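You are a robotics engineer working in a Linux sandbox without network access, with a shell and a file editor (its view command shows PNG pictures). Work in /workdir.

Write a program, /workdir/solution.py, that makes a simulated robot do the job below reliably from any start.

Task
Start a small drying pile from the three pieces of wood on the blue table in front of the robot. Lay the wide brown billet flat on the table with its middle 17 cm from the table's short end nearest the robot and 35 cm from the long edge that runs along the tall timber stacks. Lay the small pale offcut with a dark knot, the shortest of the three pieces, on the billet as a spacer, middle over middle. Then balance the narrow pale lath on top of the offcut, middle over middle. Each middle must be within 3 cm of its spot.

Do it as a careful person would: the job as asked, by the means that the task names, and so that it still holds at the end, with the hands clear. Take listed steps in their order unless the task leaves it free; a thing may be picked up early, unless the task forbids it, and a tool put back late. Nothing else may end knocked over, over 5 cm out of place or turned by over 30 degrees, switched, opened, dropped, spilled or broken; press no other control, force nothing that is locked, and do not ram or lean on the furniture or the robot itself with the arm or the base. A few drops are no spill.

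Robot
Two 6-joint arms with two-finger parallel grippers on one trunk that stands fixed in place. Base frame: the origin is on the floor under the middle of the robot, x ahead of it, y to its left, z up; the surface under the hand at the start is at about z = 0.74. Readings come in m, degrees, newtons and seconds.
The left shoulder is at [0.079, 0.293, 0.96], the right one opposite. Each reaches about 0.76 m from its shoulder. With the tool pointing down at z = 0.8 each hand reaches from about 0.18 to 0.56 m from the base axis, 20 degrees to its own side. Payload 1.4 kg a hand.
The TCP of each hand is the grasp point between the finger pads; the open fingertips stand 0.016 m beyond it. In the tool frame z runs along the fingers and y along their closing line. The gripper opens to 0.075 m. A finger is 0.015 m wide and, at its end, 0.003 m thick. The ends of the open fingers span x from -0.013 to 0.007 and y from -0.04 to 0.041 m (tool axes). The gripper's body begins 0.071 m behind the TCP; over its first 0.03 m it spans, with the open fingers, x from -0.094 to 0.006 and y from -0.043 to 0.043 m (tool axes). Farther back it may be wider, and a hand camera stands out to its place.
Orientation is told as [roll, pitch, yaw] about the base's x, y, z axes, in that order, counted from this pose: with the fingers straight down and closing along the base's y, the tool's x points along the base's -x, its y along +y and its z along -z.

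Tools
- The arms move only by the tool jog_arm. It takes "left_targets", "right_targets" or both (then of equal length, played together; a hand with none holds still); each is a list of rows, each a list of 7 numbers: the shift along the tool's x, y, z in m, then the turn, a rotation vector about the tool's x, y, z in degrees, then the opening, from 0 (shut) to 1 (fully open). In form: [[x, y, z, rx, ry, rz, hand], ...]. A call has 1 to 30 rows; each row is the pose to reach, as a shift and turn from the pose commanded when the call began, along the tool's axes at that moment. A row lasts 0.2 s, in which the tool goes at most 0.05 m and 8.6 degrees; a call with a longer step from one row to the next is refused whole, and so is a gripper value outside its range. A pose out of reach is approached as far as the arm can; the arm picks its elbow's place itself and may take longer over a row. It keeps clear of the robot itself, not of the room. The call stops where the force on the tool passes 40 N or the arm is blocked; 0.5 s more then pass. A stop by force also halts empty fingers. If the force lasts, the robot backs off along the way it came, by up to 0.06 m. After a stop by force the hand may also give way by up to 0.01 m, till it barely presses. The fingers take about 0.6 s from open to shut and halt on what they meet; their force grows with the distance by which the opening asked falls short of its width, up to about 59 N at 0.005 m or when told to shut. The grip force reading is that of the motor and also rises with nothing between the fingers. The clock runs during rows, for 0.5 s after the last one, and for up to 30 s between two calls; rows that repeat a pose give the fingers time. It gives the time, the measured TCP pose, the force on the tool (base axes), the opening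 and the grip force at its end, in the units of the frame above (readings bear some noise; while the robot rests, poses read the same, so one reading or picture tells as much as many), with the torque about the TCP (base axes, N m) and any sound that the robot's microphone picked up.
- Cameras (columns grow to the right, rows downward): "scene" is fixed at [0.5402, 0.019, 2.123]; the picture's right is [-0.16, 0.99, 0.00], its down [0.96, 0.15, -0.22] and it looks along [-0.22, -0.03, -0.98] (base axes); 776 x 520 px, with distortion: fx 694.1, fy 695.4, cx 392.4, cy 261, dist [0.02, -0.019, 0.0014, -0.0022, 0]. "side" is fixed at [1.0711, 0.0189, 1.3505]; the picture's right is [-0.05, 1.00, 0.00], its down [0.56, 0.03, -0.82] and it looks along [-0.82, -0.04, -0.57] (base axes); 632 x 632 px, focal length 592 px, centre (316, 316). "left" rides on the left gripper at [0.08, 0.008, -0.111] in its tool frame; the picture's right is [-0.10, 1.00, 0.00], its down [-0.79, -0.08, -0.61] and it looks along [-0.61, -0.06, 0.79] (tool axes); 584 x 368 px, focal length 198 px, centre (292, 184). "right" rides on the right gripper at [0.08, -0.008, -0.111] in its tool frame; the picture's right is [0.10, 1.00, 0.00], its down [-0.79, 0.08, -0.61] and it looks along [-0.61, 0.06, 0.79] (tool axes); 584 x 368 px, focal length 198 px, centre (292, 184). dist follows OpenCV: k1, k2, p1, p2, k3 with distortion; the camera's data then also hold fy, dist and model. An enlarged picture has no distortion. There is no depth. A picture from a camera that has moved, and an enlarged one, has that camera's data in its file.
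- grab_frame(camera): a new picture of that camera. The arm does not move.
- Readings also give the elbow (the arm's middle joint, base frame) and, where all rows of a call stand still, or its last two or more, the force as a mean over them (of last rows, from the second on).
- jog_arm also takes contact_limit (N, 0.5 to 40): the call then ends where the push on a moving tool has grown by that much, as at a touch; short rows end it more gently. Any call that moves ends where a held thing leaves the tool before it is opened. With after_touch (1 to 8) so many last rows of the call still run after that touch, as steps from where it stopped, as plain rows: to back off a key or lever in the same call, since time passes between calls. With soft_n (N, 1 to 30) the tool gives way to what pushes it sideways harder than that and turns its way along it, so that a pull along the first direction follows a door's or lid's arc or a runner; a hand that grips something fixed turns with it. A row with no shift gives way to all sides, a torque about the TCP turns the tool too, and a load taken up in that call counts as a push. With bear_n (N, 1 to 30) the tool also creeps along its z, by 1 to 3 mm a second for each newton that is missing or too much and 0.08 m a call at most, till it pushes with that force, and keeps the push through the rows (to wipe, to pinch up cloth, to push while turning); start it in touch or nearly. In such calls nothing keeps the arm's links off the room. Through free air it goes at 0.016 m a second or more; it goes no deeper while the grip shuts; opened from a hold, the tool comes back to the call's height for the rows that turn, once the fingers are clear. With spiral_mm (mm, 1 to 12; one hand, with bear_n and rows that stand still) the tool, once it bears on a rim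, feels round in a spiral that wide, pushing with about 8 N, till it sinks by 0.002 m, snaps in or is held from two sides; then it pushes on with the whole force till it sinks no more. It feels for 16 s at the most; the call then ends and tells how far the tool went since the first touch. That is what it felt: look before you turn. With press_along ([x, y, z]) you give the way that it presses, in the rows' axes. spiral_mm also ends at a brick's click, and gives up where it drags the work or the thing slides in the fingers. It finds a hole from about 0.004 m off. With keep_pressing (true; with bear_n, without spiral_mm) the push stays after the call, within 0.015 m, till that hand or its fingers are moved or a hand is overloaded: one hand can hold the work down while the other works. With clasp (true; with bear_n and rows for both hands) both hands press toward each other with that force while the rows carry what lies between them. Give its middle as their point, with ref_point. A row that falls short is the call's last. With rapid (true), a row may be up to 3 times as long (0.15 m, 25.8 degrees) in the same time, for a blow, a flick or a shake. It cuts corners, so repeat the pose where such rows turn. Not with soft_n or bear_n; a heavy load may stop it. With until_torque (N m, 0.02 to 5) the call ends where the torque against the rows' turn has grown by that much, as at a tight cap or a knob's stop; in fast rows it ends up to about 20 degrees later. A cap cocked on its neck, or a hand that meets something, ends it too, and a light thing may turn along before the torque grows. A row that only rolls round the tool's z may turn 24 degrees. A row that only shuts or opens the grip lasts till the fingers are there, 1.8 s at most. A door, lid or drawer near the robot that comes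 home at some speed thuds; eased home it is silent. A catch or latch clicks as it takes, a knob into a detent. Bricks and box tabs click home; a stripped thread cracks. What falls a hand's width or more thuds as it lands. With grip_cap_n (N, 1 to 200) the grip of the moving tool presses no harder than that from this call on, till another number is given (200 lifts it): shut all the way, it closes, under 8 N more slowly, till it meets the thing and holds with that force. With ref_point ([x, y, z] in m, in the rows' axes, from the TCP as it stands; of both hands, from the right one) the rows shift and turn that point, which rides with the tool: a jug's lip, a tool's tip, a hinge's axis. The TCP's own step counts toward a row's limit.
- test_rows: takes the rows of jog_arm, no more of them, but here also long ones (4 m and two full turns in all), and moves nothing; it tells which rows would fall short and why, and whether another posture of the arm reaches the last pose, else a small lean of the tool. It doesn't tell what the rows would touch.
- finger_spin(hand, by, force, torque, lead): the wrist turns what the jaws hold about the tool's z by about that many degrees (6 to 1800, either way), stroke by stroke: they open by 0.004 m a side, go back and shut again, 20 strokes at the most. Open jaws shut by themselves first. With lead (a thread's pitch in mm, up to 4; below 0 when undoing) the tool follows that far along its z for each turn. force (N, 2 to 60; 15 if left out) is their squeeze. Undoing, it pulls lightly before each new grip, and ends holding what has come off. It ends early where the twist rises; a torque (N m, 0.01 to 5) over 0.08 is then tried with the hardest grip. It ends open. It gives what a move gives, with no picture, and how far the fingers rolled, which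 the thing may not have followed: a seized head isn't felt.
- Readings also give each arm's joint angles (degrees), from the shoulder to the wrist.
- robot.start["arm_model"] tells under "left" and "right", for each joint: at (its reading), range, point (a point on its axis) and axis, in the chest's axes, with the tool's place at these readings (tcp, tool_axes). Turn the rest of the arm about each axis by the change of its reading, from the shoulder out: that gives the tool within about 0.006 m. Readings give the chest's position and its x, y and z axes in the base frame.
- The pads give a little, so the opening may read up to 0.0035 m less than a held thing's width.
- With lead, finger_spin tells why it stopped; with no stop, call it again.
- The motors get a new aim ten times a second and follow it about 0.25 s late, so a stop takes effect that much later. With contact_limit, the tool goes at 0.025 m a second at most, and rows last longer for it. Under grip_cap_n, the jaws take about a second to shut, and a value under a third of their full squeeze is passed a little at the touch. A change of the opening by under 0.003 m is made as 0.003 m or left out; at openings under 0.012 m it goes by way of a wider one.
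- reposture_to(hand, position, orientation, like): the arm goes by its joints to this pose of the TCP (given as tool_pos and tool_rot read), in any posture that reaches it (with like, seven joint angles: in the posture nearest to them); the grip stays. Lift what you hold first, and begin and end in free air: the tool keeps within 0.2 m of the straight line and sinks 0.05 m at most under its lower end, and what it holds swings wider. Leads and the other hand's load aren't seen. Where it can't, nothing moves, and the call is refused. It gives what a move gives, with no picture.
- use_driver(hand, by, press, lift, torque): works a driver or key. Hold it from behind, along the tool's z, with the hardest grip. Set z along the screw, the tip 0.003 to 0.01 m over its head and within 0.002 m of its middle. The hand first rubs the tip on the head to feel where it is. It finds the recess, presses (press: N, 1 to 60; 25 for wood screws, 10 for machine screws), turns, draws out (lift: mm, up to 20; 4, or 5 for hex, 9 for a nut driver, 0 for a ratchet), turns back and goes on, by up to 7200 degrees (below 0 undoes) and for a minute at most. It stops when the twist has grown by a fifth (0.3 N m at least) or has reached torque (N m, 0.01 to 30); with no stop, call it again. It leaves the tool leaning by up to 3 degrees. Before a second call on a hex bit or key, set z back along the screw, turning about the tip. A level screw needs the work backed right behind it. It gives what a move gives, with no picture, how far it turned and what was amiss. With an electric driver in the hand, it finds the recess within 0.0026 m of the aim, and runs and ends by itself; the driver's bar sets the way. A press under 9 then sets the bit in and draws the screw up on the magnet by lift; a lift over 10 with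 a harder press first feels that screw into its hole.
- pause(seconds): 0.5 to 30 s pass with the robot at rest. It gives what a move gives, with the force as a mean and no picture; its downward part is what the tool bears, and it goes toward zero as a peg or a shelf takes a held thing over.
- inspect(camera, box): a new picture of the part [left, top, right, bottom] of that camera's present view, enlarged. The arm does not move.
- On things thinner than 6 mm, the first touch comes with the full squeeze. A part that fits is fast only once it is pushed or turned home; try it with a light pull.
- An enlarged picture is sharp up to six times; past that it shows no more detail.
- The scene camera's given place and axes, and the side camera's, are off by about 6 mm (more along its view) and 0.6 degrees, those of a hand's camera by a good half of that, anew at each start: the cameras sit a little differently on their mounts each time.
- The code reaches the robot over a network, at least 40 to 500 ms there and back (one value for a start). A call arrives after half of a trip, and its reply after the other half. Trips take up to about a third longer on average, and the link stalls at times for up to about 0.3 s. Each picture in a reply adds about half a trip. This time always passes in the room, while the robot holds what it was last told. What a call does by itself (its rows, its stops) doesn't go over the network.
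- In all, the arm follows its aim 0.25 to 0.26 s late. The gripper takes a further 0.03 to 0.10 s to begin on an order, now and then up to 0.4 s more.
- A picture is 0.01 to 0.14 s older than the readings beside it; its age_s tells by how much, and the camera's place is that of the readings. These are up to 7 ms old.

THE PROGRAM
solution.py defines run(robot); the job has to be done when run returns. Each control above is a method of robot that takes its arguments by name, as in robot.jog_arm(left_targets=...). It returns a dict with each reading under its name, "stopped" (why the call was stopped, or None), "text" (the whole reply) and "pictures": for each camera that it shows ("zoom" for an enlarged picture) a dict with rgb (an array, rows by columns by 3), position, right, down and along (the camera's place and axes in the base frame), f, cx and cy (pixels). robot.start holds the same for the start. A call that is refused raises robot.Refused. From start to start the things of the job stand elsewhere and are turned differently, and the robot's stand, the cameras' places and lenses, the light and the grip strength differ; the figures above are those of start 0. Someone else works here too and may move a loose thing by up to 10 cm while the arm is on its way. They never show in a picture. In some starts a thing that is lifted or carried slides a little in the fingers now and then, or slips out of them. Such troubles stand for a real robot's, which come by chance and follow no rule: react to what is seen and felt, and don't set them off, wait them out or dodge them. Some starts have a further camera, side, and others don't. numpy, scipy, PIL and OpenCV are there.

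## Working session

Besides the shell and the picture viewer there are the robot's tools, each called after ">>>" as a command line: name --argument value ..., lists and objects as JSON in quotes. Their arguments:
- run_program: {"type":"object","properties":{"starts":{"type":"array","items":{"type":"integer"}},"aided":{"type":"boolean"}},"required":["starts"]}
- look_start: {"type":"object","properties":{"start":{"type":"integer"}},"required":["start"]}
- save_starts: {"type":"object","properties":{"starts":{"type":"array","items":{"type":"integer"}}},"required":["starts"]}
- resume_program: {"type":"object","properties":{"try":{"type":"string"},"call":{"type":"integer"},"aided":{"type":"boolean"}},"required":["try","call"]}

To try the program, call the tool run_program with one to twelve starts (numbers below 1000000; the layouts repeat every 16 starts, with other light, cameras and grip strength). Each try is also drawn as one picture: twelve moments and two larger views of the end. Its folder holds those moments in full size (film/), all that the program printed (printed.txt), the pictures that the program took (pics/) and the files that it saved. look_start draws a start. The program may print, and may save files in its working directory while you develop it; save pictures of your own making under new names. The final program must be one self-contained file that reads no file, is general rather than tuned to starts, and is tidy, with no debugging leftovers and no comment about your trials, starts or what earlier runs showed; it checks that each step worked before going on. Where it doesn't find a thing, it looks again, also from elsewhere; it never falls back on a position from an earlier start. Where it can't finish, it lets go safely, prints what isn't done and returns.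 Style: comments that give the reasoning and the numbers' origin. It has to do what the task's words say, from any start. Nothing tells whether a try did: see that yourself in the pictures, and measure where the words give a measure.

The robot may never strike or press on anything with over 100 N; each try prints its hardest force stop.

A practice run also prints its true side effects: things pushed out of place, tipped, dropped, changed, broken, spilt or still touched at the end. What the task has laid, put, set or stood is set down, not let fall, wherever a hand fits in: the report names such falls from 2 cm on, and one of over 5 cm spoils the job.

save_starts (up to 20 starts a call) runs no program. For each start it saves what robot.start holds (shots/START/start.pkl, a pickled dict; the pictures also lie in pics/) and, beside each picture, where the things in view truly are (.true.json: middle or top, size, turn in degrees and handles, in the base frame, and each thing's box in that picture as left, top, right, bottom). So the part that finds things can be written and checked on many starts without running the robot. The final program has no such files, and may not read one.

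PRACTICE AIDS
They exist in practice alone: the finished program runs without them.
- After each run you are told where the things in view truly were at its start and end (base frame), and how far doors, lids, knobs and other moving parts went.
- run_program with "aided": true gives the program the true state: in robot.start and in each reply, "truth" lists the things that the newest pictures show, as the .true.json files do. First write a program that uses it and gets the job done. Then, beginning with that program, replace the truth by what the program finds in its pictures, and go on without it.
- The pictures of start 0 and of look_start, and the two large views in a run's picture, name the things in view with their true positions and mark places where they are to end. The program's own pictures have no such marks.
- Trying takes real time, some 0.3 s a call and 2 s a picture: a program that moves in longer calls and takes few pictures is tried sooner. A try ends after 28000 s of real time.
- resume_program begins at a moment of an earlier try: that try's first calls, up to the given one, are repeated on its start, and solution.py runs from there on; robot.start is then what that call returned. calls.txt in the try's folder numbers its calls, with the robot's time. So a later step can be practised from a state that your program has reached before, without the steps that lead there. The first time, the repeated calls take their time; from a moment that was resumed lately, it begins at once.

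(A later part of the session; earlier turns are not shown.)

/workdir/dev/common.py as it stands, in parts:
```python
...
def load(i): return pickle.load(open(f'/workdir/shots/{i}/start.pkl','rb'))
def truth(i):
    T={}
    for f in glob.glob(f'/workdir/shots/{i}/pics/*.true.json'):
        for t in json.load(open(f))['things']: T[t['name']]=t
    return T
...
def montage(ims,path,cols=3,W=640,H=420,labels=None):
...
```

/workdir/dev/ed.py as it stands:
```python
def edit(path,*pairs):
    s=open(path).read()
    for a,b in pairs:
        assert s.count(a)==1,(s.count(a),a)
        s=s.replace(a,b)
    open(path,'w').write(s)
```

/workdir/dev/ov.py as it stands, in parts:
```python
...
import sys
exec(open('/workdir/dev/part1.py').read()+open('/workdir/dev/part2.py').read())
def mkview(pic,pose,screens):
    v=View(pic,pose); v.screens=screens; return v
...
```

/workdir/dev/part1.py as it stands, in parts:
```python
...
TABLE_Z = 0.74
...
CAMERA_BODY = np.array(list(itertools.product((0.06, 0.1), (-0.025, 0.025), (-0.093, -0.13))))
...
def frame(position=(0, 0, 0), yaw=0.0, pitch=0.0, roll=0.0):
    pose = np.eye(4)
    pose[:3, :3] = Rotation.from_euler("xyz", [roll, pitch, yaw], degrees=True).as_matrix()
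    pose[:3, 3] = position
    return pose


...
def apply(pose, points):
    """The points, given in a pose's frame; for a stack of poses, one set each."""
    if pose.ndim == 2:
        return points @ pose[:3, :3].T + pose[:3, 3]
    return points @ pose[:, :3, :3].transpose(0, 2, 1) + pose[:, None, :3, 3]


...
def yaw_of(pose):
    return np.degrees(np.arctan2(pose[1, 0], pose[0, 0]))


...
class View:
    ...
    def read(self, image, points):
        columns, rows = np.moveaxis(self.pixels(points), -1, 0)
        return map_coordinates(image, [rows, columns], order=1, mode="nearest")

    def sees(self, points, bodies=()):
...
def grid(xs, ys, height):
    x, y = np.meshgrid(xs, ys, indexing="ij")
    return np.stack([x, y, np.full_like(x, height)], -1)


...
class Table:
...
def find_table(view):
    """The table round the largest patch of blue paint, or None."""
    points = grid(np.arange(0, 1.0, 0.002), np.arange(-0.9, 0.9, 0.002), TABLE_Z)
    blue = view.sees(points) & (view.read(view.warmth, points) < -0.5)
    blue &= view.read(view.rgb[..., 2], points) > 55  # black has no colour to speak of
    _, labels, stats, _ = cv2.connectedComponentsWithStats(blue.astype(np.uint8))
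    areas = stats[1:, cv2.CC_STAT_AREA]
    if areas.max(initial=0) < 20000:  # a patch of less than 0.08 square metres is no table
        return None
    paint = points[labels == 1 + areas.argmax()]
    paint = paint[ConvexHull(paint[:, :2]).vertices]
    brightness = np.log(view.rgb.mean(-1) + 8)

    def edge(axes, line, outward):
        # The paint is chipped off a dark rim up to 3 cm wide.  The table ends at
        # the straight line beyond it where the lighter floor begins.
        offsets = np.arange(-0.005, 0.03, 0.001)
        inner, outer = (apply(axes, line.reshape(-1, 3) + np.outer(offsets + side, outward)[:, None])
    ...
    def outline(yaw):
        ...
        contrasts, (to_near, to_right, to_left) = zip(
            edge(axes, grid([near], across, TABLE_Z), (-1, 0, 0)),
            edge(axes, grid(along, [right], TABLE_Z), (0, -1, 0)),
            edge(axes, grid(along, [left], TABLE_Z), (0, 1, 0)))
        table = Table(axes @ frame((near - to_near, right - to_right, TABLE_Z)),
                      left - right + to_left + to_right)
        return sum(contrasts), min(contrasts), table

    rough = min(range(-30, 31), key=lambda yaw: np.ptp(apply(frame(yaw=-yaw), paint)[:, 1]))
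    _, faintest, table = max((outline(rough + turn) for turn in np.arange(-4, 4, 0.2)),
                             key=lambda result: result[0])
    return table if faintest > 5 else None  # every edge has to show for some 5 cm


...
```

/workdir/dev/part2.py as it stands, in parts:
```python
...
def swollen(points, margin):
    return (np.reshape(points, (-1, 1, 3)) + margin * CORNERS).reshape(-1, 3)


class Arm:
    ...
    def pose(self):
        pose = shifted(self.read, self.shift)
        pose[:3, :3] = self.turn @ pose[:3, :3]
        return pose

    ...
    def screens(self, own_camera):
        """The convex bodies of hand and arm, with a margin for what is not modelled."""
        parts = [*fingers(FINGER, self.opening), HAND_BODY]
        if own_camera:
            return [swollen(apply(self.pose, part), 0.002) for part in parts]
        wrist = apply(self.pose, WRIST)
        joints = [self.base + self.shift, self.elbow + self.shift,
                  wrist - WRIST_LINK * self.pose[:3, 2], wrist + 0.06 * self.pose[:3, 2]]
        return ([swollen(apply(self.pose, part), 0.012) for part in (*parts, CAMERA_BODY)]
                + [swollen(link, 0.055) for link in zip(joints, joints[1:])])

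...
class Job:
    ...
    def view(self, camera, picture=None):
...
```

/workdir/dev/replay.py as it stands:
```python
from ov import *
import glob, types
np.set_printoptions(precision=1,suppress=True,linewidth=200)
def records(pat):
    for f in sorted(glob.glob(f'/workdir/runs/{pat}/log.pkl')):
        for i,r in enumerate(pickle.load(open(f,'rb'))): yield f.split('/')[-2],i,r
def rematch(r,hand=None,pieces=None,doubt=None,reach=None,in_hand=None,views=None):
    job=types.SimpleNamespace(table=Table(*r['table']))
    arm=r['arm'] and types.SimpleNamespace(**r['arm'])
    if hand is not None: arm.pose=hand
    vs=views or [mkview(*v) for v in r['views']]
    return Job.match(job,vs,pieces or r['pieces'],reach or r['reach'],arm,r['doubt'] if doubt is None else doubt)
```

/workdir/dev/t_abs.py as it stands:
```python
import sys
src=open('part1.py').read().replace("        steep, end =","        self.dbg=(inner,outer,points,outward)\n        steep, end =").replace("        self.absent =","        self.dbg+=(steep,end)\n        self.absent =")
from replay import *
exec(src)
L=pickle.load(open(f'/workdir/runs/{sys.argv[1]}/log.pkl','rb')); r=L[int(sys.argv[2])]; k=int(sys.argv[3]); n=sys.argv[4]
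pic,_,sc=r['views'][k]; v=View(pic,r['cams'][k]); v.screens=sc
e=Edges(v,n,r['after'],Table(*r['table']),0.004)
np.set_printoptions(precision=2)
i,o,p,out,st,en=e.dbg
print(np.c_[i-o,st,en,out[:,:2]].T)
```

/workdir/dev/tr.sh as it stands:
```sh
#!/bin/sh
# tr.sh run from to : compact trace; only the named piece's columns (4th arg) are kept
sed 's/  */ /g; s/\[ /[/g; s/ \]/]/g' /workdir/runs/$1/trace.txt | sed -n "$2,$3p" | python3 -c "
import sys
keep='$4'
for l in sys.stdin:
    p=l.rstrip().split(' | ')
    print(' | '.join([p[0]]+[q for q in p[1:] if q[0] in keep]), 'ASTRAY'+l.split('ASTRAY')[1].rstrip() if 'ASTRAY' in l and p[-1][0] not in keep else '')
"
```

```bash
cd /workdir/dev && ./tr.sh 012_start56 89 140 l | cut -c1-230 | grep -v "^ jog [0-9.]* r 2 "; echo;  ./tr.sh 012_start48 6 34 b | cut -c1-230 | tail -16
```

```text
== draw ('lath', 'right', 'draw', -18) cost 3.8 [622.3 -289.5 751.] 0 
 jog 129.7 r 12 [-396.9 23.8 87.5] [4.6 -16.5 30. 0.] -> [577.1 -288.9 868.8] [2.0, -19.6, 2.6] F [-8.7, -0.7, -1.1] w 0.0 42.4 
look#17 r dhand [-0.8 4.4 -0.3] [0.4 0.2 0.3] drift [7.5 3.2 -3.5] [-1.1 0.9 -2.8] | l [702.8 -289.7 751.] [0. -0. 0.4] err [12.8 0.3 0.] tilt 0 
 jog 132.3 r 5 [24.4 -6.8 60.8] [0.9 0.7 -0. 0.] -> [574.4 -291.7 807.2] [1.4, -18.9, 2.6] F [-0.8, 0.6, 2.1] w 0.0 42.8 
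look#18 r dhand [0.7 -0.6 0.4] [-0. -0. -0.] drift [8.2 2.6 -3.] [-1.1 0.9 -2.8] | l [702.3 -289.3 751.] [0. -0. 0.2] err [12.3 0.7 -0.] tilt 0 
 jog 142.9 r 3 [-2.6 0.2 -7.6] [0. -0. 0. 0.] -> [573.7 -291.9 781.5] [1.2, -19.0, 2.4] F [-4.9, -0.7, 1.1] w 0.0 42.9 
 touch above -1.5 lateral [-0. 0.4] 
 jog 145.9 r 12 [76.1 -0.3 -24.8] [0. 0. 0. 0.] ['bear_n', 'press_along'] -> [558.4 -293.4 780.2] [0.7, -32.8, 2.5] F [6.3, -0.4, 10.8] w 0.0 42.5 
 jog 149.1 r 10 [61.5 -0.2 -20.1] [0. 0. 0. 0.] ['bear_n', 'press_along'] -> [531.6 -294.2 787.] [0.7, -41.2, 2.5] F [0.7, 0.0, 1.2] w 0.0 43.1 stopped in row 10 (right hand): the arm was blocked (hand on something outside); the c
!! Setback('the right arm stopped: stopped in row 10 (right hand): the arm was blocked (hand on something outside); the commanded pose is now the measured one') 
 jog 150.9 r 6 [-23.1 0.3 -26.3] [0. 0. 0. 0.] -> [519. -294.1 804.8] [0.9, -37.9, 2.4] F [-1.1, 0.1, -2.6] w 0.0 43.1 
 jog 154.2 r 13 [139.8 -222.8 -274.8] [-10. 36. -28.7 1.] -> [251.5 -528.2 932.8] [1.0, -2.2, 32.6] F [-0.6, 0.1, -2.8] w 0.0751 0.0 
look#19 | l [702.3 -289.8 751.] [0. -0. 0.1] err [46.3 0.2 -0.] tilt 0 ASTRAY [{'lath'}]
look#20 | l [668.6 -289.8 751.] [0. 0. 0.2] err [12.6 0.2 0.] tilt 0 
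== draw ('lath', 'right', 'draw', -10) cost 3.4 [618.6 -290. 751.] 0 
 jog 160.4 r 11 [-367. 41.4 84.7] [3.3 -9.1 29.6 0.] -> [542.2 -299.9 870.5] [0.6, -12.1, 3.2] F [-8.7, 0.2, -1.5] w 0.0 39.4 
look#21 r dhand [-0.6 0.9 0.1] [0.1 0.1 -0.2] drift [7.6 3.5 -3.] [-1. 1. -3.] | l [669.1 -290.1 751.] [0. -0. 0.3] err [13.1 -0.1 -0.] tilt 0 
 jog 163.1 r 5 [15.1 4.9 67.] [-0.3 1.1 0.2 0.] -> [543. -294.3 805.2] [0.7, -11.4, 2.9] F [-0.2, 0.0, 1.5] w 0.0 39.2 
look#22 r dhand [0.4 -1.5 0.5] [-0. -0. -0.1] drift [8. 2. -2.5] [-1.1 1. -3.1] | l [668.8 -289.5 751.] [-0. -0. -0.] err [12.8 0.5 -0.] tilt 0 
 touch above -2.8 lateral [-0.3 0.3] 
 jog 175.8 r 8 [49.3 -0.2 -8.5] [0. 0. 0. 0.] ['bear_n', 'press_along'] -> [535.4 -291.5 779.4] [0.7, -20.2, 2.8] F [4.8, 0.2, 10.1] w 0.0 38.7 
 jog 177.8 r 7 [44.6 -0.2 -7.7] [0. 0. 0. 0.] ['bear_n', 'press_along'] -> [521.4 -293.1 779.3] [0.4, -26.9, 2.8] F [3.6, 1.9, 11.7] w 0.0 38.4 
 jog 179.5 r 5 [30.8 -0.2 -5.3] [0. 0. 0. 0.] ['bear_n', 'press_along'] -> [504.7 -293.7 779.2] [0.4, -29.9, 2.9] F [2.9, 0.0, 12.8] w 0.0 39.0 
 jog 180.7 r 3 [14.4 -0.1 -2.5] [0. 0. 0. 0.] ['bear_n', 'press_along'] -> [494.4 -294.6 778.2] [0.4, -30.8, 3.0] F [4.6, 0.4, 13.0] w 0.0 38.9 
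 jog 183.9 r 13 [-94.1 0.5 16.2] [0. 0. 0. 0.] ['bear_n', 'press_along'] -> [505.6 -292.4 778.3] [1.2, -13.7, 2.9] F [-6.5, -0.7, 8.2] w 0.0 39.3 
 jog 185.8 r 6 [-8.3 0.7 -34.] [0. -0. 0. 0.] -> [494.3 -292.2 785.1] [1.3, -10.5, 3.0] F [-3.6, -0.9, -1.3] w 0.0 39.1 
 jog 188.8 r 12 [223.4 -222.4 -196.4] [-2.2 9.3 -29.8 1.] -> [252.8 -531.9 933.2] [0.1, -2.0, 32.9] F [2.4, -1.3, -0.4] w 0.0751 0.0 
look#23 | l [618.8 -290.7 751.] [-0. -0. 0.2] err [-10.2 0.3 -0.] tilt 0 ASTRAY [{'lath'}]
look#24 | l [640.9 -290.6 751.] [-0. -0. 0.1] err [11.9 0.4 0.] tilt 0 

 jog 40.3 l 3 [0.5 0.2 -8.] [0. -0. -0. 0.] -> [239. 63.4 775.8] [1.1, 3.8, 3.7] F [1.8, -1.0, 2.8] w 0.0 40.1 
 touch above -2.0 lateral [-1. 0.6] 
 jog 42.6 l 8 [-43.1 -25.4 -0.5] [0. 0. 0. 0.] ['bear_n', 'press_along'] -> [254.8 54.2 777.1] [3.8, 9.7, 3.9] F [-4.5, 3.9, 9.7] w 0.0 39.8 
 jog 44.2 l 5 [-27.3 -16.1 -0.3] [0. 0. 0. 0.] ['bear_n', 'press_along'] -> [285.4 35.7 776.7] [2.7, 9.3, 3.8] F [-5.4, 3.2, 12.1] w 0.0 40.7 
 jog 45.8 l 5 [23.9 14. 0.3] [0. 0. 0. 0.] ['bear_n', 'press_along'] -> [282.5 36.4 775.8] [-0.4, 5.8, 3.8] F [1.8, -0.1, 9.7] w 0.0 39.7 
 jog 47.7 l 6 [3.5 -0.2 -34.8] [-0. 0. -0. 0.] -> [285. 39.8 788.2] [0.9, 3.7, 3.9] F [0.9, -0.2, -2.1] w 0.0 40.5 
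 jog 51.5 l 16 [-1.1 508.2 -137.7] [-0.2 -0.5 30.2 1.] -> [260.4 542.5 936.8] [-0.3, 2.3, -26.1] F [-0.2, -1.3, -0.6] w 0.0745 0.1 
look#5 | b [269.3 28. 749.] [-0. -0. 89.8] err [-0.7 -12. -0.] tilt 0 
== carry ('billet', 'right', 0, 0) cost 0.4 [371.5 -37.9 749.] 84 
 jog 56.1 r 16 [-292. 484.7 69.2] [0.8 0.8 -62.9 1.] -> [269.6 34.5 864.1] [-0.4, 0.4, 92.3] F [-2.8, -5.1, -0.3] w 0.0751 0.0 
look#6 r dhand [-1.7 0. -7.7] [-0.5 0.3 -0.4] drift [-4.5 -8.5 -5.9] [0.7 0.5 -3.3] | b [269.2 27.7 749.] [-0. 0. 89.9] err [-0.8 -12.3 0.] tilt 0 
 jog 58.8 r 5 [-3.2 -4.6 64.4] [0. 0.3 -0.8 1.] -> [275.2 40.9 801.1] [-0.6, 0.8, 93.3] F [0.2, 0.7, 1.7] w 0.0751 0.1 
look#7 r dhand [1.1 -0. 0.2] [-0.1 -0. 0.] drift [-3.4 -8.5 -5.7] [0.6 0.5 -3.2] | b [269. 27.8 749.] [-0. -0. 89.8] err [-1. -12.2 0.] tilt 0 
 jog 60.8 r 2 [3.5 2. 4.] [-0.2 -0.2 0.2 1.] -> [273.2 35.9 794.2] [-0.2, 1.2, 93.5] F [-0.7, 2.3, -0.1] w 0.0751 0.1 
 jog 61.8 r 2 [-0.4 0.7 4.] [0.2 -0.5 0.4 1.] -> [272.4 34.7 789.] [-0.4, 0.9, 93.4] F [-0.2, 0.9, 0.2] w 0.0751 0.1 
 jog 62.9 r 2 [-1.6 -0.1 4.] [0.1 -0.2 0.3 1.] -> [273.9 37.6 788.] [-0.8, 0.2, 93.4] F [-0.2, 1.5, 0.8] w 0.0751 0.1 
```

```bash
cd /workdir/dev && ./tr.sh 012_start59 6 48 b | cut -c1-200 | sed -n '1,22p'; echo; grep -n "==" ../runs/012_start51/trace.txt; grep -n "==" ../runs/012_start59/trace.txt; grep -n -i "test_rows" ../runs/*/printed.txt | head
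```

```text
== carry ('billet', 'right', 0, 0) cost 0.8 [372.8 -57.2 749.] 89 
 jog 25.9 r 16 [-273.1 496.9 62.4] [2.3 -2.5 -57.9 1.] -> [246.3 35.4 869.4] [-2.8, -1.7, 87.6] F [-2.0, -4.6, -0.5] w 0.075 0.0 
look#3 r dhand [19.4 -0.4 1.1] [-0.1 -2.1 0.3] drift [13.6 8.1 -5.5] [-0.8 1.1 1.3] | b [243.7 44.5 749.] [-0. -0. 88.8] err [2.7 17.5 -0.] tilt 0 
 jog 28.8 r 5 [3.6 17.9 69.6] [-1.7 1.2 -0. 1.] -> [235.1 35.9 802.4] [-1.7, -0.5, 88.2] F [0.3, -0.9, 1.2] w 0.075 0.0 
look#4 r dhand [3.3 -0.1 0.4] [-0. -0.1 0.2] drift [16.9 8. -5.1] [-0.8 1. 1.4] | b [243.7 44.4 749.] [-0. -0. 88.8] err [2.7 17.4 -0.] tilt 0 
 jog 30.8 r 2 [1.5 6.6 3.8] [-0.7 -0. 0.8 1.] -> [231.2 35.9 799.1] [-1.5, -0.4, 87.8] F [0.6, 0.1, 1.2] w 0.075 0.1 
 jog 31.7 r 2 [-0.3 4.5 3.9] [-0.5 -0.4 0.4 1.] -> [231.2 35.9 799.] [-1.5, -0.4, 87.8] F [0.8, -0.8, 0.1] w 0.075 0.2 
 jog 32.6 r 2 [-0.3 4.5 3.9] [-0.5 -0.4 0.4 1.] -> [231.1 35.9 799.] [-1.5, -0.4, 87.8] F [0.7, 0.0, 2.0] w 0.075 0.1 
 jog 33.5 r 2 [-0.3 4.4 3.9] [-0.5 -0.4 0.4 1.] -> [231.1 35.8 798.9] [-1.5, -0.4, 87.8] F [0.9, 0.4, 1.0] w 0.075 0.0 
 jog 34.4 r 2 [-0.4 4.4 3.9] [-0.5 -0.4 0.4 1.] -> [231.1 35.8 798.9] [-1.5, -0.4, 87.8] F [-0.5, -0.1, 0.9] w 0.075 0.0 
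 jog 35.3 r 2 [-0.4 4.4 3.9] [-0.5 -0.4 0.4 1.] -> [231. 35.7 798.8] [-1.5, -0.4, 87.8] F [1.4, 0.8, 2.1] w 0.075 0.0 
 jog 36.2 r 2 [-0.5 4.3 3.9] [-0.5 -0.4 0.4 1.] -> [231. 35.7 798.8] [-1.4, -0.3, 87.8] F [0.8, 1.1, 1.6] w 0.075 0.1 
 jog 37.5 r 3 [-0. -0.2 -8.] [0. 0. -0. 1.] -> [229.3 32. 799.9] [-1.1, 0.5, 87.8] F [0.2, -1.0, -0.4] w 0.075 0.1 
 lower above 33.7 lateral [2.4 -4.4] 
 jog 39.2 r 5 [0.2 -0.5 -25.] [0. 0. 0. 1.] -> [228.9 30.2 820.4] [-0.8, 1.3, 87.8] F [-0.2, -0.9, -1.7] w 0.075 0.0 
look#5 r dhand [-0.3 0. -0.1] [-0. 0. 0.1] drift [16.6 8. -5.2] [-0.8 1. 1.6] | b [244.1 44.6 749.] [-0. -0. 88.8] err [3.1 17.6 -0.] tilt 0 
 jog 41.3 r 2 [-4.8 0. 3.9] [0.2 -1.9 0.6 1.] -> [229.7 38.1 819.9] [-1.2, -1.2, 87.1] F [2.5, 4.4, -1.0] w 0.075 0.0 
 jog 42.4 r 2 [1.8 2.2 3.9] [-0.2 0.4 -0.2 1.] -> [227.8 34.8 816.] [-0.9, -1.1, 87.1] F [0.3, 1.7, -0.3] w 0.075 0.0 
 jog 43.5 r 2 [-1.6 0.5 4.] [0.1 0.3 -0.1 1.] -> [226.7 36.5 816.5] [-1.0, -1.1, 87.2] F [-2.4, -4.0, 0.7] w 0.075 0.0 
 jog 44.6 r 2 [0. -0.7 4.] [-0. 0.3 -0. 1.] -> [227.2 38.2 814.2] [-1.1, -1.4, 87.2] F [0.0, -3.2, 2.0] w 0.075 0.0 
 jog 45.7 r 2 [1.8 -0.3 4.] [-0.1 0.6 -0.1 1.] -> [227.3 36.9 810.3] [-1.0, -0.9, 87.2] F [1.1, -1.0, 1.0] w 0.075 0.0 
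 jog 46.8 r 2 [0.4 -0.1 4.] [-0. 0.1 -0. 1.] -> [227.8 37.3 809.3] [-1.0, -0.9, 87.2] F [-1.3, -2.2, 0.9] w 0.075 0.1 

6:== carry ('lath', 'right', 0, 0) cost 1.3 [ 534.3 -266.5  751. ] 91
52:== carry ('billet', 'right', 180, 10) cost 1.9 [ 373.8 -127.1  749. ] 90
110:== draw ('billet', 'right', 'draw', 10) cost 2.1 [ 283.8 -148.9  749. ] 90
131:== carry ('billet', 'right', 0, 0) cost 0.5 [ 373.8 -127.1  749. ] 90
172:== carry ('offcut', 'left', 0, 18) cost 2.2 [ 376.9 -131.3  769.5] -165
212:== carry ('lath', 'right', 0, 0) cost 0.4 [ 377.2 -130.4  792. ] 90
6:== carry ('billet', 'right', 0, 0) cost 0.8 [372.8 -57.2 749. ] 89
64:== carry ('billet', 'left', 180, -25) cost 2.2 [372.8 -57.2 749. ] 89
105:== carry ('offcut', 'left', 0, -10) cost 0.7 [378.3 -61.9 769.5] -1
111:== carry ('offcut', 'left', 0, -18) cost 0.9 [378.3 -62.1 769.5] -1
155:== carry ('lath', 'right', 0, 0) cost 0.6 [379.8 -57.8 792. ] 90
```

```bash
cd /workdir/dev && ./tr.sh 012_start59 100 114 o | cut -c1-200 ; echo; ./tr.sh 012_start49 1 56 b | cut -c1-200 | grep -v "^ jog [0-9.]* . 2 "
```

```text
 touch above 4.1 lateral [4.3 -3.5] 
 jog 128.7 l 2 [0. 0. 0.] [0. 0. 0. 1.] -> [375.1 -71. 772.4] [0.2, -32.0, -91.2] F [-1.7, 0.9, 0.5] w 0.0749 0.0 
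 jog 130.6 l 6 [-18.5 0.1 -29.7] [-0. 0. 0. 1.] -> [374.3 -70.7 798.] [-0.3, -31.7, -91.0] F [0.1, -0.3, -1.9] w 0.0749 0.1 
 jog 135.1 l 19 [427.2 -128.3 -425.1] [-14.7 24.8 -60.1 1.] -> [266.1 518. 928.6] [-4.4, -3.2, -30.0] F [-1.9, -3.8, -0.8] w 0.0749 0.2 
look#15 | o [463.2 249. 751.5] [0. -0. -0.7] err [7.2 11. 0.5] tilt 0 
== carry ('offcut', 'left', 0, -10) cost 0.7 [378.3 -61.9 769.5] -1 
 jog 138.5 l 10 [-305.6 -138.5 90.9] [-3.5 -8.5 -29.5 1.] -> [454.9 237.7 870.6] [-4.7, -9.5, -0.2] F [-1.9, 0.3, 0.5] w 0.0749 0.1 
look#16 l dhand [1.7 -0.4 1.7] [-2.4 -0.2 0.2] drift [3.2 11. -4.1] [1.7 -0.6 0.1] | o [464.6 248.8 751.5] [0. -0. -0.9] err [8.6 10.8 0.5] tilt 0 ASTRAY [set(), {'offcut'}] 
!! Setback('not where it should be: offcut') 
 jog 142.7 l 11 [184.7 271.6 -118.9] [2.1 9.7 28.8 1.] -> [260. 515.7 931.6] [-4.4, -1.4, -29.0] F [2.1, 0.2, -1.0] w 0.0749 0.0 
look#17 | o [463.4 249. 751.5] [0. -0. -0.6] err [7.4 11. 0.5] tilt 0 
== carry ('offcut', 'left', 0, -18) cost 0.9 [378.3 -62.1 769.5] -1 
 jog 146.0 l 10 [-309.8 -139.3 84.4] [-5. -18.1 -28.3 1.] -> [453.8 237.7 867.] [-3.9, -18.0, -0.1] F [-4.0, 0.4, -0.1] w 0.0749 0.0 
look#18 l dhand [1.9 -0.1 0.8] [-2.6 -0.1 0.3] drift [3.4 11.4 -5.] [1.5 -0.5 0.2] | o [464.3 249.3 751.5] [0. -0. -1.] err [8.3 11.3 0.5] tilt 0 
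 jog 148.7 l 5 [13.2 4.7 60.6] [-2.1 0.5 0.4 1.] -> [465.9 237.9 807.] [-1.6, -18.1, -0.3] F [-1.8, 0.9, 1.2] w 0.0749 0.0 

 jog 5.3 l 14 [4.3 463.5 42.8] [-0.6 0.1 29.9 1.] -> [256.5 533.3 931.5] [0.2, 0.2, -29.8] F [-1.8, -2.0, -0.7] w 0.0751 0.0 
 jog 8.3 r 11 [74.3 -321.3 24.1] [0.5 0.2 -30. 1.] -> [257.4 -525.4 929.2] [0.1, 0.0, 30.0] F [-2.4, 2.2, -1.4] w 0.0751 0.1 
look#0 | b [303.8 35.7 749.] [-0. 0. 89.9] err [-7.2 12.7 -0.] tilt 0 
look#1 l dhand [-5.6 16.4 -0.2] [3. 1.2 -1.2] drift [-5.6 16.4 -0.2] [3. 1.2 -1.2] | b [303.6 33.3 749.] [0. 0. 89.7] err [-7.4 10.3 -0.] tilt 0 
look#2 r dhand [-7.9 8.6 -2.2] [0.4 1.4 0.2] drift [-7.9 8.6 -2.2] [0.4 1.4 0.2] | b [303.9 34.5 749.] [-0. -0. 89.8] err [-7.1 11.5 -0.] tilt 0 
== carry ('billet', 'right', 0, 0) cost 3.9 [425.9 -70.3 749.] -0 
 jog 31.0 r 15 [-323.3 451.2 67.8] [1.5 -0.3 -59.7 1.] -> [309.8 22.7 865.] [-1.5, 0.2, 89.5] F [-3.5, -4.9, -0.9] w 0.0751 0.0 
look#3 r dhand [4.8 -4.2 -3.2] [-1.1 -0.1 0.1] drift [-3. 4.5 -5.4] [-0.7 1.3 0.3] | b [303.4 36.1 749.] [-0. -0. 90.] err [-7.6 13.1 -0.] tilt 0 
 jog 33.9 r 5 [-10.7 3.4 65.4] [-0.1 -0.8 -0.2 1.] -> [315.6 33.5 803.9] [-2.0, -0.7, 89.8] F [-0.1, -0.7, 2.1] w 0.0751 0.0 
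look#4 r dhand [0.8 -1. 0.5] [-0.2 0.1 -0.] drift [-2.3 3.4 -4.9] [-0.9 1.4 0.3] | b [303.5 36.1 749.] [-0. -0. 90.] err [-7.5 13.1 -0.] tilt 0 
 jog 36.1 r 3 [-0.5 8.2 3.7] [-0.6 -0.1 0.1 1.] -> [307.4 32.9 797.2] [-1.3, -0.5, 89.9] F [1.6, 0.8, 1.1] w 0.0751 0.1 
 lower above 0.6 lateral [-0.6 0.] 
look#5 r dhand [0. -0.5 1.1] [-0.2 0.1 0.1] drift [-2.3 2.9 -3.8] [-1.1 1.5 0.4] | b [303.5 36.2 749.] [-0. -0. 90.] err [-7.5 13.2 -0.] tilt 0 
 jog 49.2 r 5 [-0.3 -0.6 -25.] [0. -0. 0. 0.] -> [301.7 27.9 770.1] [-0.5, 0.4, 89.7] F [0.2, 0.3, -5.7] w 0.0651 58.9 
 jog 50.8 r 4 [-4.4 -4.2 -20.3] [0.9 -1.1 0. 0.] -> [304.1 31.3 790.9] [-0.9, -0.4, 89.7] F [2.2, 2.1, -4.8] w 0.0651 59.4 
look#6 r dhand [-0. 0.4 -0.7] [-0. 0.1 0.] drift [-2.3 3.3 -4.5] [-1.1 1.5 0.4] | b [300.1 35.7 773.2] [0.7 -0.4 89.9] err [-6.9 12.7 0.2] tilt 1 
 jog 58.6 r 30 [92.5 -140.3 0.4] [-0.6 -0.2 81.2 0.] -> [443.5 -60.7 791.3] [0.5, -0.5, 8.7] F [-5.3, -3.1, -4.4] w 0.0651 59.0 
 jog 60.2 r 4 [17.8 -7.3 -0.3] [-0.1 -0. 8.7 0.] -> [426.6 -71.2 793.3] [0.7, -0.4, 0.1] F [5.2, 3.0, -4.3] w 0.0651 58.9 
look#7 r dhand [-3.8 5.2 -0.4] [0.5 -0.3 -0.] drift [-6.1 8.5 -4.9] [-0.6 1.3 0.4] | b [414.4 -62.7 775.2] [0.2 -0. 0.3] err [-9.6 11.3 -1.8] tilt 1 
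 jog 62.7 r 3 [-11.4 -7.7 4.] [0.2 0. 0.3 0.] -> [440.7 -76.2 799.9] [1.5, -1.9, -0.5] F [-6.6, -1.8, -2.4] w 0.0651 59.3 
 lower above -3.0 lateral [-2.1 -0.4] 
look#8 r dhand [0.9 0.4 0.6] [0. -0.2 -0.4] drift [-5.1 8.9 -4.3] [-0.5 1.1 -0.1] | b [425.2 -70.2 759.4] [-0. -0.1 -0.8] err [-8.8 12.8 -1.6] tilt 0 
 jog 80.0 r 3 [-0.1 0.1 -8.] [0. 0. 0. 0.] -> [438.2 -78.2 764.3] [0.8, -0.7, 0.4] F [3.8, 1.8, 1.6] w 0.0651 58.7 
 touch above -2.2 lateral [1.7 0.9] 
 jog 84.1 r 6 [-0.6 0.5 -35.] [-0. 0. 0. 1.] -> [425.9 -84.6 786.2] [-0.6, 2.7, 0.2] F [0.4, 0.0, -1.8] w 0.0751 0.0 
 jog 88.0 r 16 [169.1 -455.2 -135.5] [-0.1 -4. -29.9 1.] -> [264. -541.1 934.9] [-0.3, -2.2, 29.7] F [-0.7, 2.2, -1.0] w 0.0751 0.0 
look#9 | b [428.3 -71.3 749.] [0. -0. 0.5] err [-8.7 11.7 -0.] tilt 0 
== carry ('billet', 'right', 0, 0) cost 2.5 [315.9 -60. 749.] 50 
 jog 92.3 r 14 [-372.6 316.9 83.3] [0. 1. 29.1 1.] -> [433.2 -76.1 873.2] [1.2, -1.6, 1.2] F [4.3, 2.6, 1.6] w 0.0751 0.0 
look#10 r dhand [-2.7 -0.8 0.5] [0.2 0.4 0.3] drift [-7.9 8.1 -3.7] [-0.4 1.5 0.2] | b [427.4 -70.9 749.] [0. -0. 0.4] err [-9.6 12.1 0.] tilt 0 
 jog 95.5 r 5 [-0.2 -4.9 75.5] [0.9 0. 0.8 1.] -> [433.9 -78.5 798.7] [0.7, -1.6, 0.5] F [-4.8, -3.0, 1.4] w 0.0751 0.0 
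look#11 r dhand [-0.6 2. -0.] [-0.1 -0.1 -0.] drift [-8.5 10.1 -3.8] [-0.5 1.4 0.1] | b [427.3 -70.5 749.] [0. -0. 0.3] err [-9.7 12.5 0.] tilt 0 
```

```bash
cd /workdir/dev && python3 ov.py 012_start59 16 18; python3 t_abs.py 012_start59 16 1 offcut
```

```text
16 0 {'billet': (48, 48, False), 'lath': (20, 20, False), 'offcut': (38, 38, False)} [set(), {'offcut'}]
16 1 {'billet': (165, 165, False), 'lath': (132, 132, False), 'offcut': (0, 0, True)} [set(), {'offcut'}]
18 0 {'billet': (38, 38, False), 'lath': (16, 16, False), 'offcut': (38, 38, False)} None
18 1 {'billet': (161, 161, False), 'lath': (132, 132, False), 'offcut': (11, 11, False)} NoneTraceback (most recent call last):
  File "/workdir/dev/t_abs.py", line 7, in <module>
    e=Edges(v,n,r['after'],Table(*r['table']),0.004)
  File "<string>", line 505, in __init__
NameError: name 'inner' is not defined. Did you mean: 'iter'?
```

View /workdir/pics/o.png

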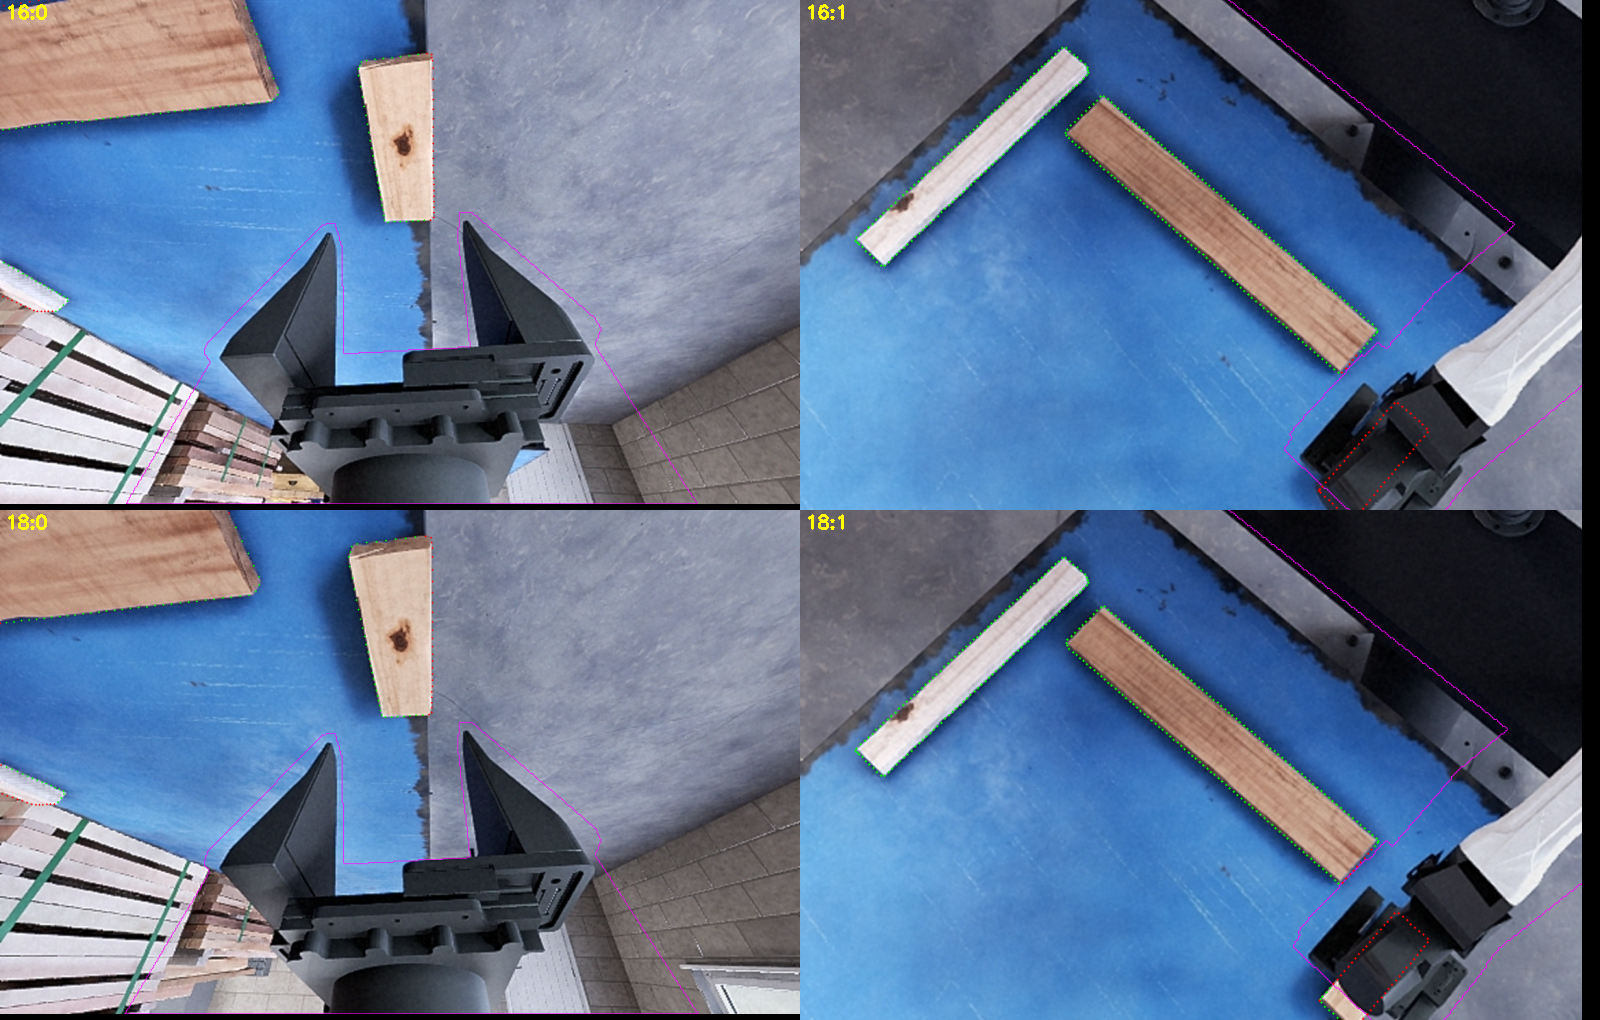

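```bash
cd /workdir/dev && python3 - <<'EOF'
from ed import edit
edit('part1.py',
("""    _, labels, stats, _ = cv2.connectedComponentsWithStats(blue.astype(np.uint8))
""","""    blue = cv2.morphologyEx(blue.astype(np.uint8), cv2.MORPH_OPEN, np.ones((3, 3)))
    # Bridge 9 cm, more than a piece's width: one that lies at the rim cuts paint off.
    bridged = cv2.morphologyEx(blue, cv2.MORPH_CLOSE, np.ones((45, 45)), borderValue=0)
    _, labels, stats, _ = cv2.connectedComponentsWithStats(bridged | blue)
"""),
("paint = points[labels == 1 + areas.argmax()]","paint = points[(labels == 1 + areas.argmax()) & (blue > 0)]"),
("""    rough = min(range(-30, 31), key=lambda yaw: np.ptp(apply(frame(yaw=-yaw), paint)[:, 1]))
    _, faintest, table = max((outline(rough + turn) for turn in np.arange(-4, 4, 0.2)),
                             key=lambda result: result[0])
""","""    def sharpness(yaw):
        return outline(yaw)[0]

    rough = max(range(-30, 31), key=sharpness)
    _, faintest, table = outline(max(rough + np.arange(-1, 1, 0.1), key=sharpness))
    table.faintest=faintest
"""),
)
edit('part2.py',
("swollen(apply(self.pose, part), 0.012) for part in (*parts, CAMERA_BODY)","swollen(apply(self.pose, part), 0.025) for part in (*parts, CAMERA_BODY)"),
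)
EOF
cat > t_table2.py <<'EOF'
from replay import *
import time,re
seen=set()
for f in sorted(glob.glob('/workdir/runs/*/log.pkl')):
    run=f.split('/')[-2]; k=int(run.split('start')[1])
    if k in seen or int(run[:3])<9: continue
    seen.add(k)
    r=pickle.load(open(f,'rb'))[0]; v=mkview(*r['views'][0]); t=time.time(); tb=find_table(v)
    g=np.array(truth(k%16)['far table top']['top']); tr=r['truth']
    off=np.mean([r['after'][n][:3,3]-tr[n]['centre'] for n in tr],0) if tr else 0
    s=(tb.pose@frame((.17,.35,0)))[:3,3]
    print(run,'%.1fs'%(time.time()-t),'yaw %.1f w %.3f faint %.0f'%(yaw_of(tb.pose),tb.width,tb.faintest),'err',(s-g-off)[:2]*1000)
EOF
python3 t_table2.py
```

```text
009_start0 11.7s yaw -0.0 w 0.682 faint 48 err [1.3 5.8]
009_start3 11.5s yaw -0.0 w 0.680 faint 55 err [0.9 7.9]
009_start8 14.6s yaw -0.0 w 0.684 faint 79 err [1.1 4.4]
009_start9 14.6s yaw -0.0 w 0.684 faint 75 err [2.3 5.6]
010_start1 10.1s yaw 0.8 w 0.685 faint 63 err [1.5 4.7]
010_start10 15.9s yaw 0.8 w 0.688 faint 27 err [-0.8  3.7]
010_start13 14.4s yaw -0.1 w 0.687 faint 53 err [-0.1  2.5]
010_start15 8.5s yaw -0.3 w 0.686 faint 51 err [-0.4  4.4]
010_start6 13.4s yaw -0.2 w 0.682 faint 76 err [2.5 6.5]
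011_start11 12.0s yaw 0.5 w 0.686 faint 101 err [-0.3  3.6]
011_start12 12.0s yaw 0.4 w 0.677 faint 65 err [2.4 8.1]
011_start14 15.0s yaw 0.1 w 0.684 faint 62 err [2.  4.9]
011_start2 14.5s yaw -0.4 w 0.688 faint 59 err [0.5 3.1]
011_start26 13.8s yaw -0.1 w 0.681 faint 37 err [3.3 6.2]
011_start31 13.9s yaw 0.2 w 0.679 faint 53 err [4.6 7.3]
011_start4 14.2s yaw 0.3 w 0.936 faint 17 err [   3.5 -248.1]
011_start5 11.6s yaw 0.6 w 0.686 faint 47 err [0.1 4.3]
012_start48 10.3s yaw -0.6 w 0.684 faint 57 err [2.4 4.4]
012_start49 11.9s yaw -0.3 w 0.679 faint 67 err [3.1 8.1]
012_start50 12.7s yaw -0.1 w 0.686 faint 72 err [0.9 4.7]
012_start51 11.9s yaw 0.3 w 0.671 faint 53 err [ 5.8 13.5]
012_start52 8.6s yaw 0.1 w 0.678 faint 6 err [-118.1    8.4]
012_start53 8.9s yaw 0.7 w 0.686 faint 34 err [0.9 4.3]
012_start54 10.3s yaw -0.5 w 0.686 faint 67 err [1.  3.7]
012_start55 11.8s yaw -0.4 w 0.690 faint 52 err [-0.5  2.4]
012_start56 16.1s yaw 0.1 w 0.685 faint 78 err [1.8 3.7]
012_start57 8.2s yaw -0.1 w 0.678 faint 65 err [3.8 8.2]
012_start58 12.5s yaw 0.2 w 0.687 faint 40 err [0.1 2.9]Traceback (most recent call last):
  File "/workdir/dev/t_table2.py", line 11, in <module>
    s=(tb.pose@frame((.17,.35,0)))[:3,3]
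       ^^^^^^^
AttributeError: 'NoneType' object has no attribute 'pose'
```

```bash
cd /workdir/dev && cat > t_blue.py <<'EOF'
from replay import *
ims=[];lab=[]
for run in sys.argv[1:]:
    r=pickle.load(open(f'/workdir/runs/{run}/log.pkl','rb'))[0]; view=mkview(*r['views'][0])
    points = grid(np.arange(0, 1.0, 0.002), np.arange(-0.9, 0.9, 0.002), TABLE_Z)
    seen=view.sees(points)
    blue = seen & (view.read(view.warmth, points) < -0.5)
    blue &= view.read(view.rgb[..., 2], points) > 55
    im=np.stack([view.read(view.rgb[...,c],points) for c in range(3)],-1).astype(np.uint8); im[~seen]//=3
    im2=im.copy(); im2[blue]=(0,255,0)
    ims+=[im[:420],im2[:420]]; lab+=[run,'']
montage(ims,'/workdir/pics/a.png',cols=2,W=800,H=375,labels=lab)
EOF
python3 t_blue.py 011_start4 012_start52 012_start59 012_start57
```

```text
(no output)
```

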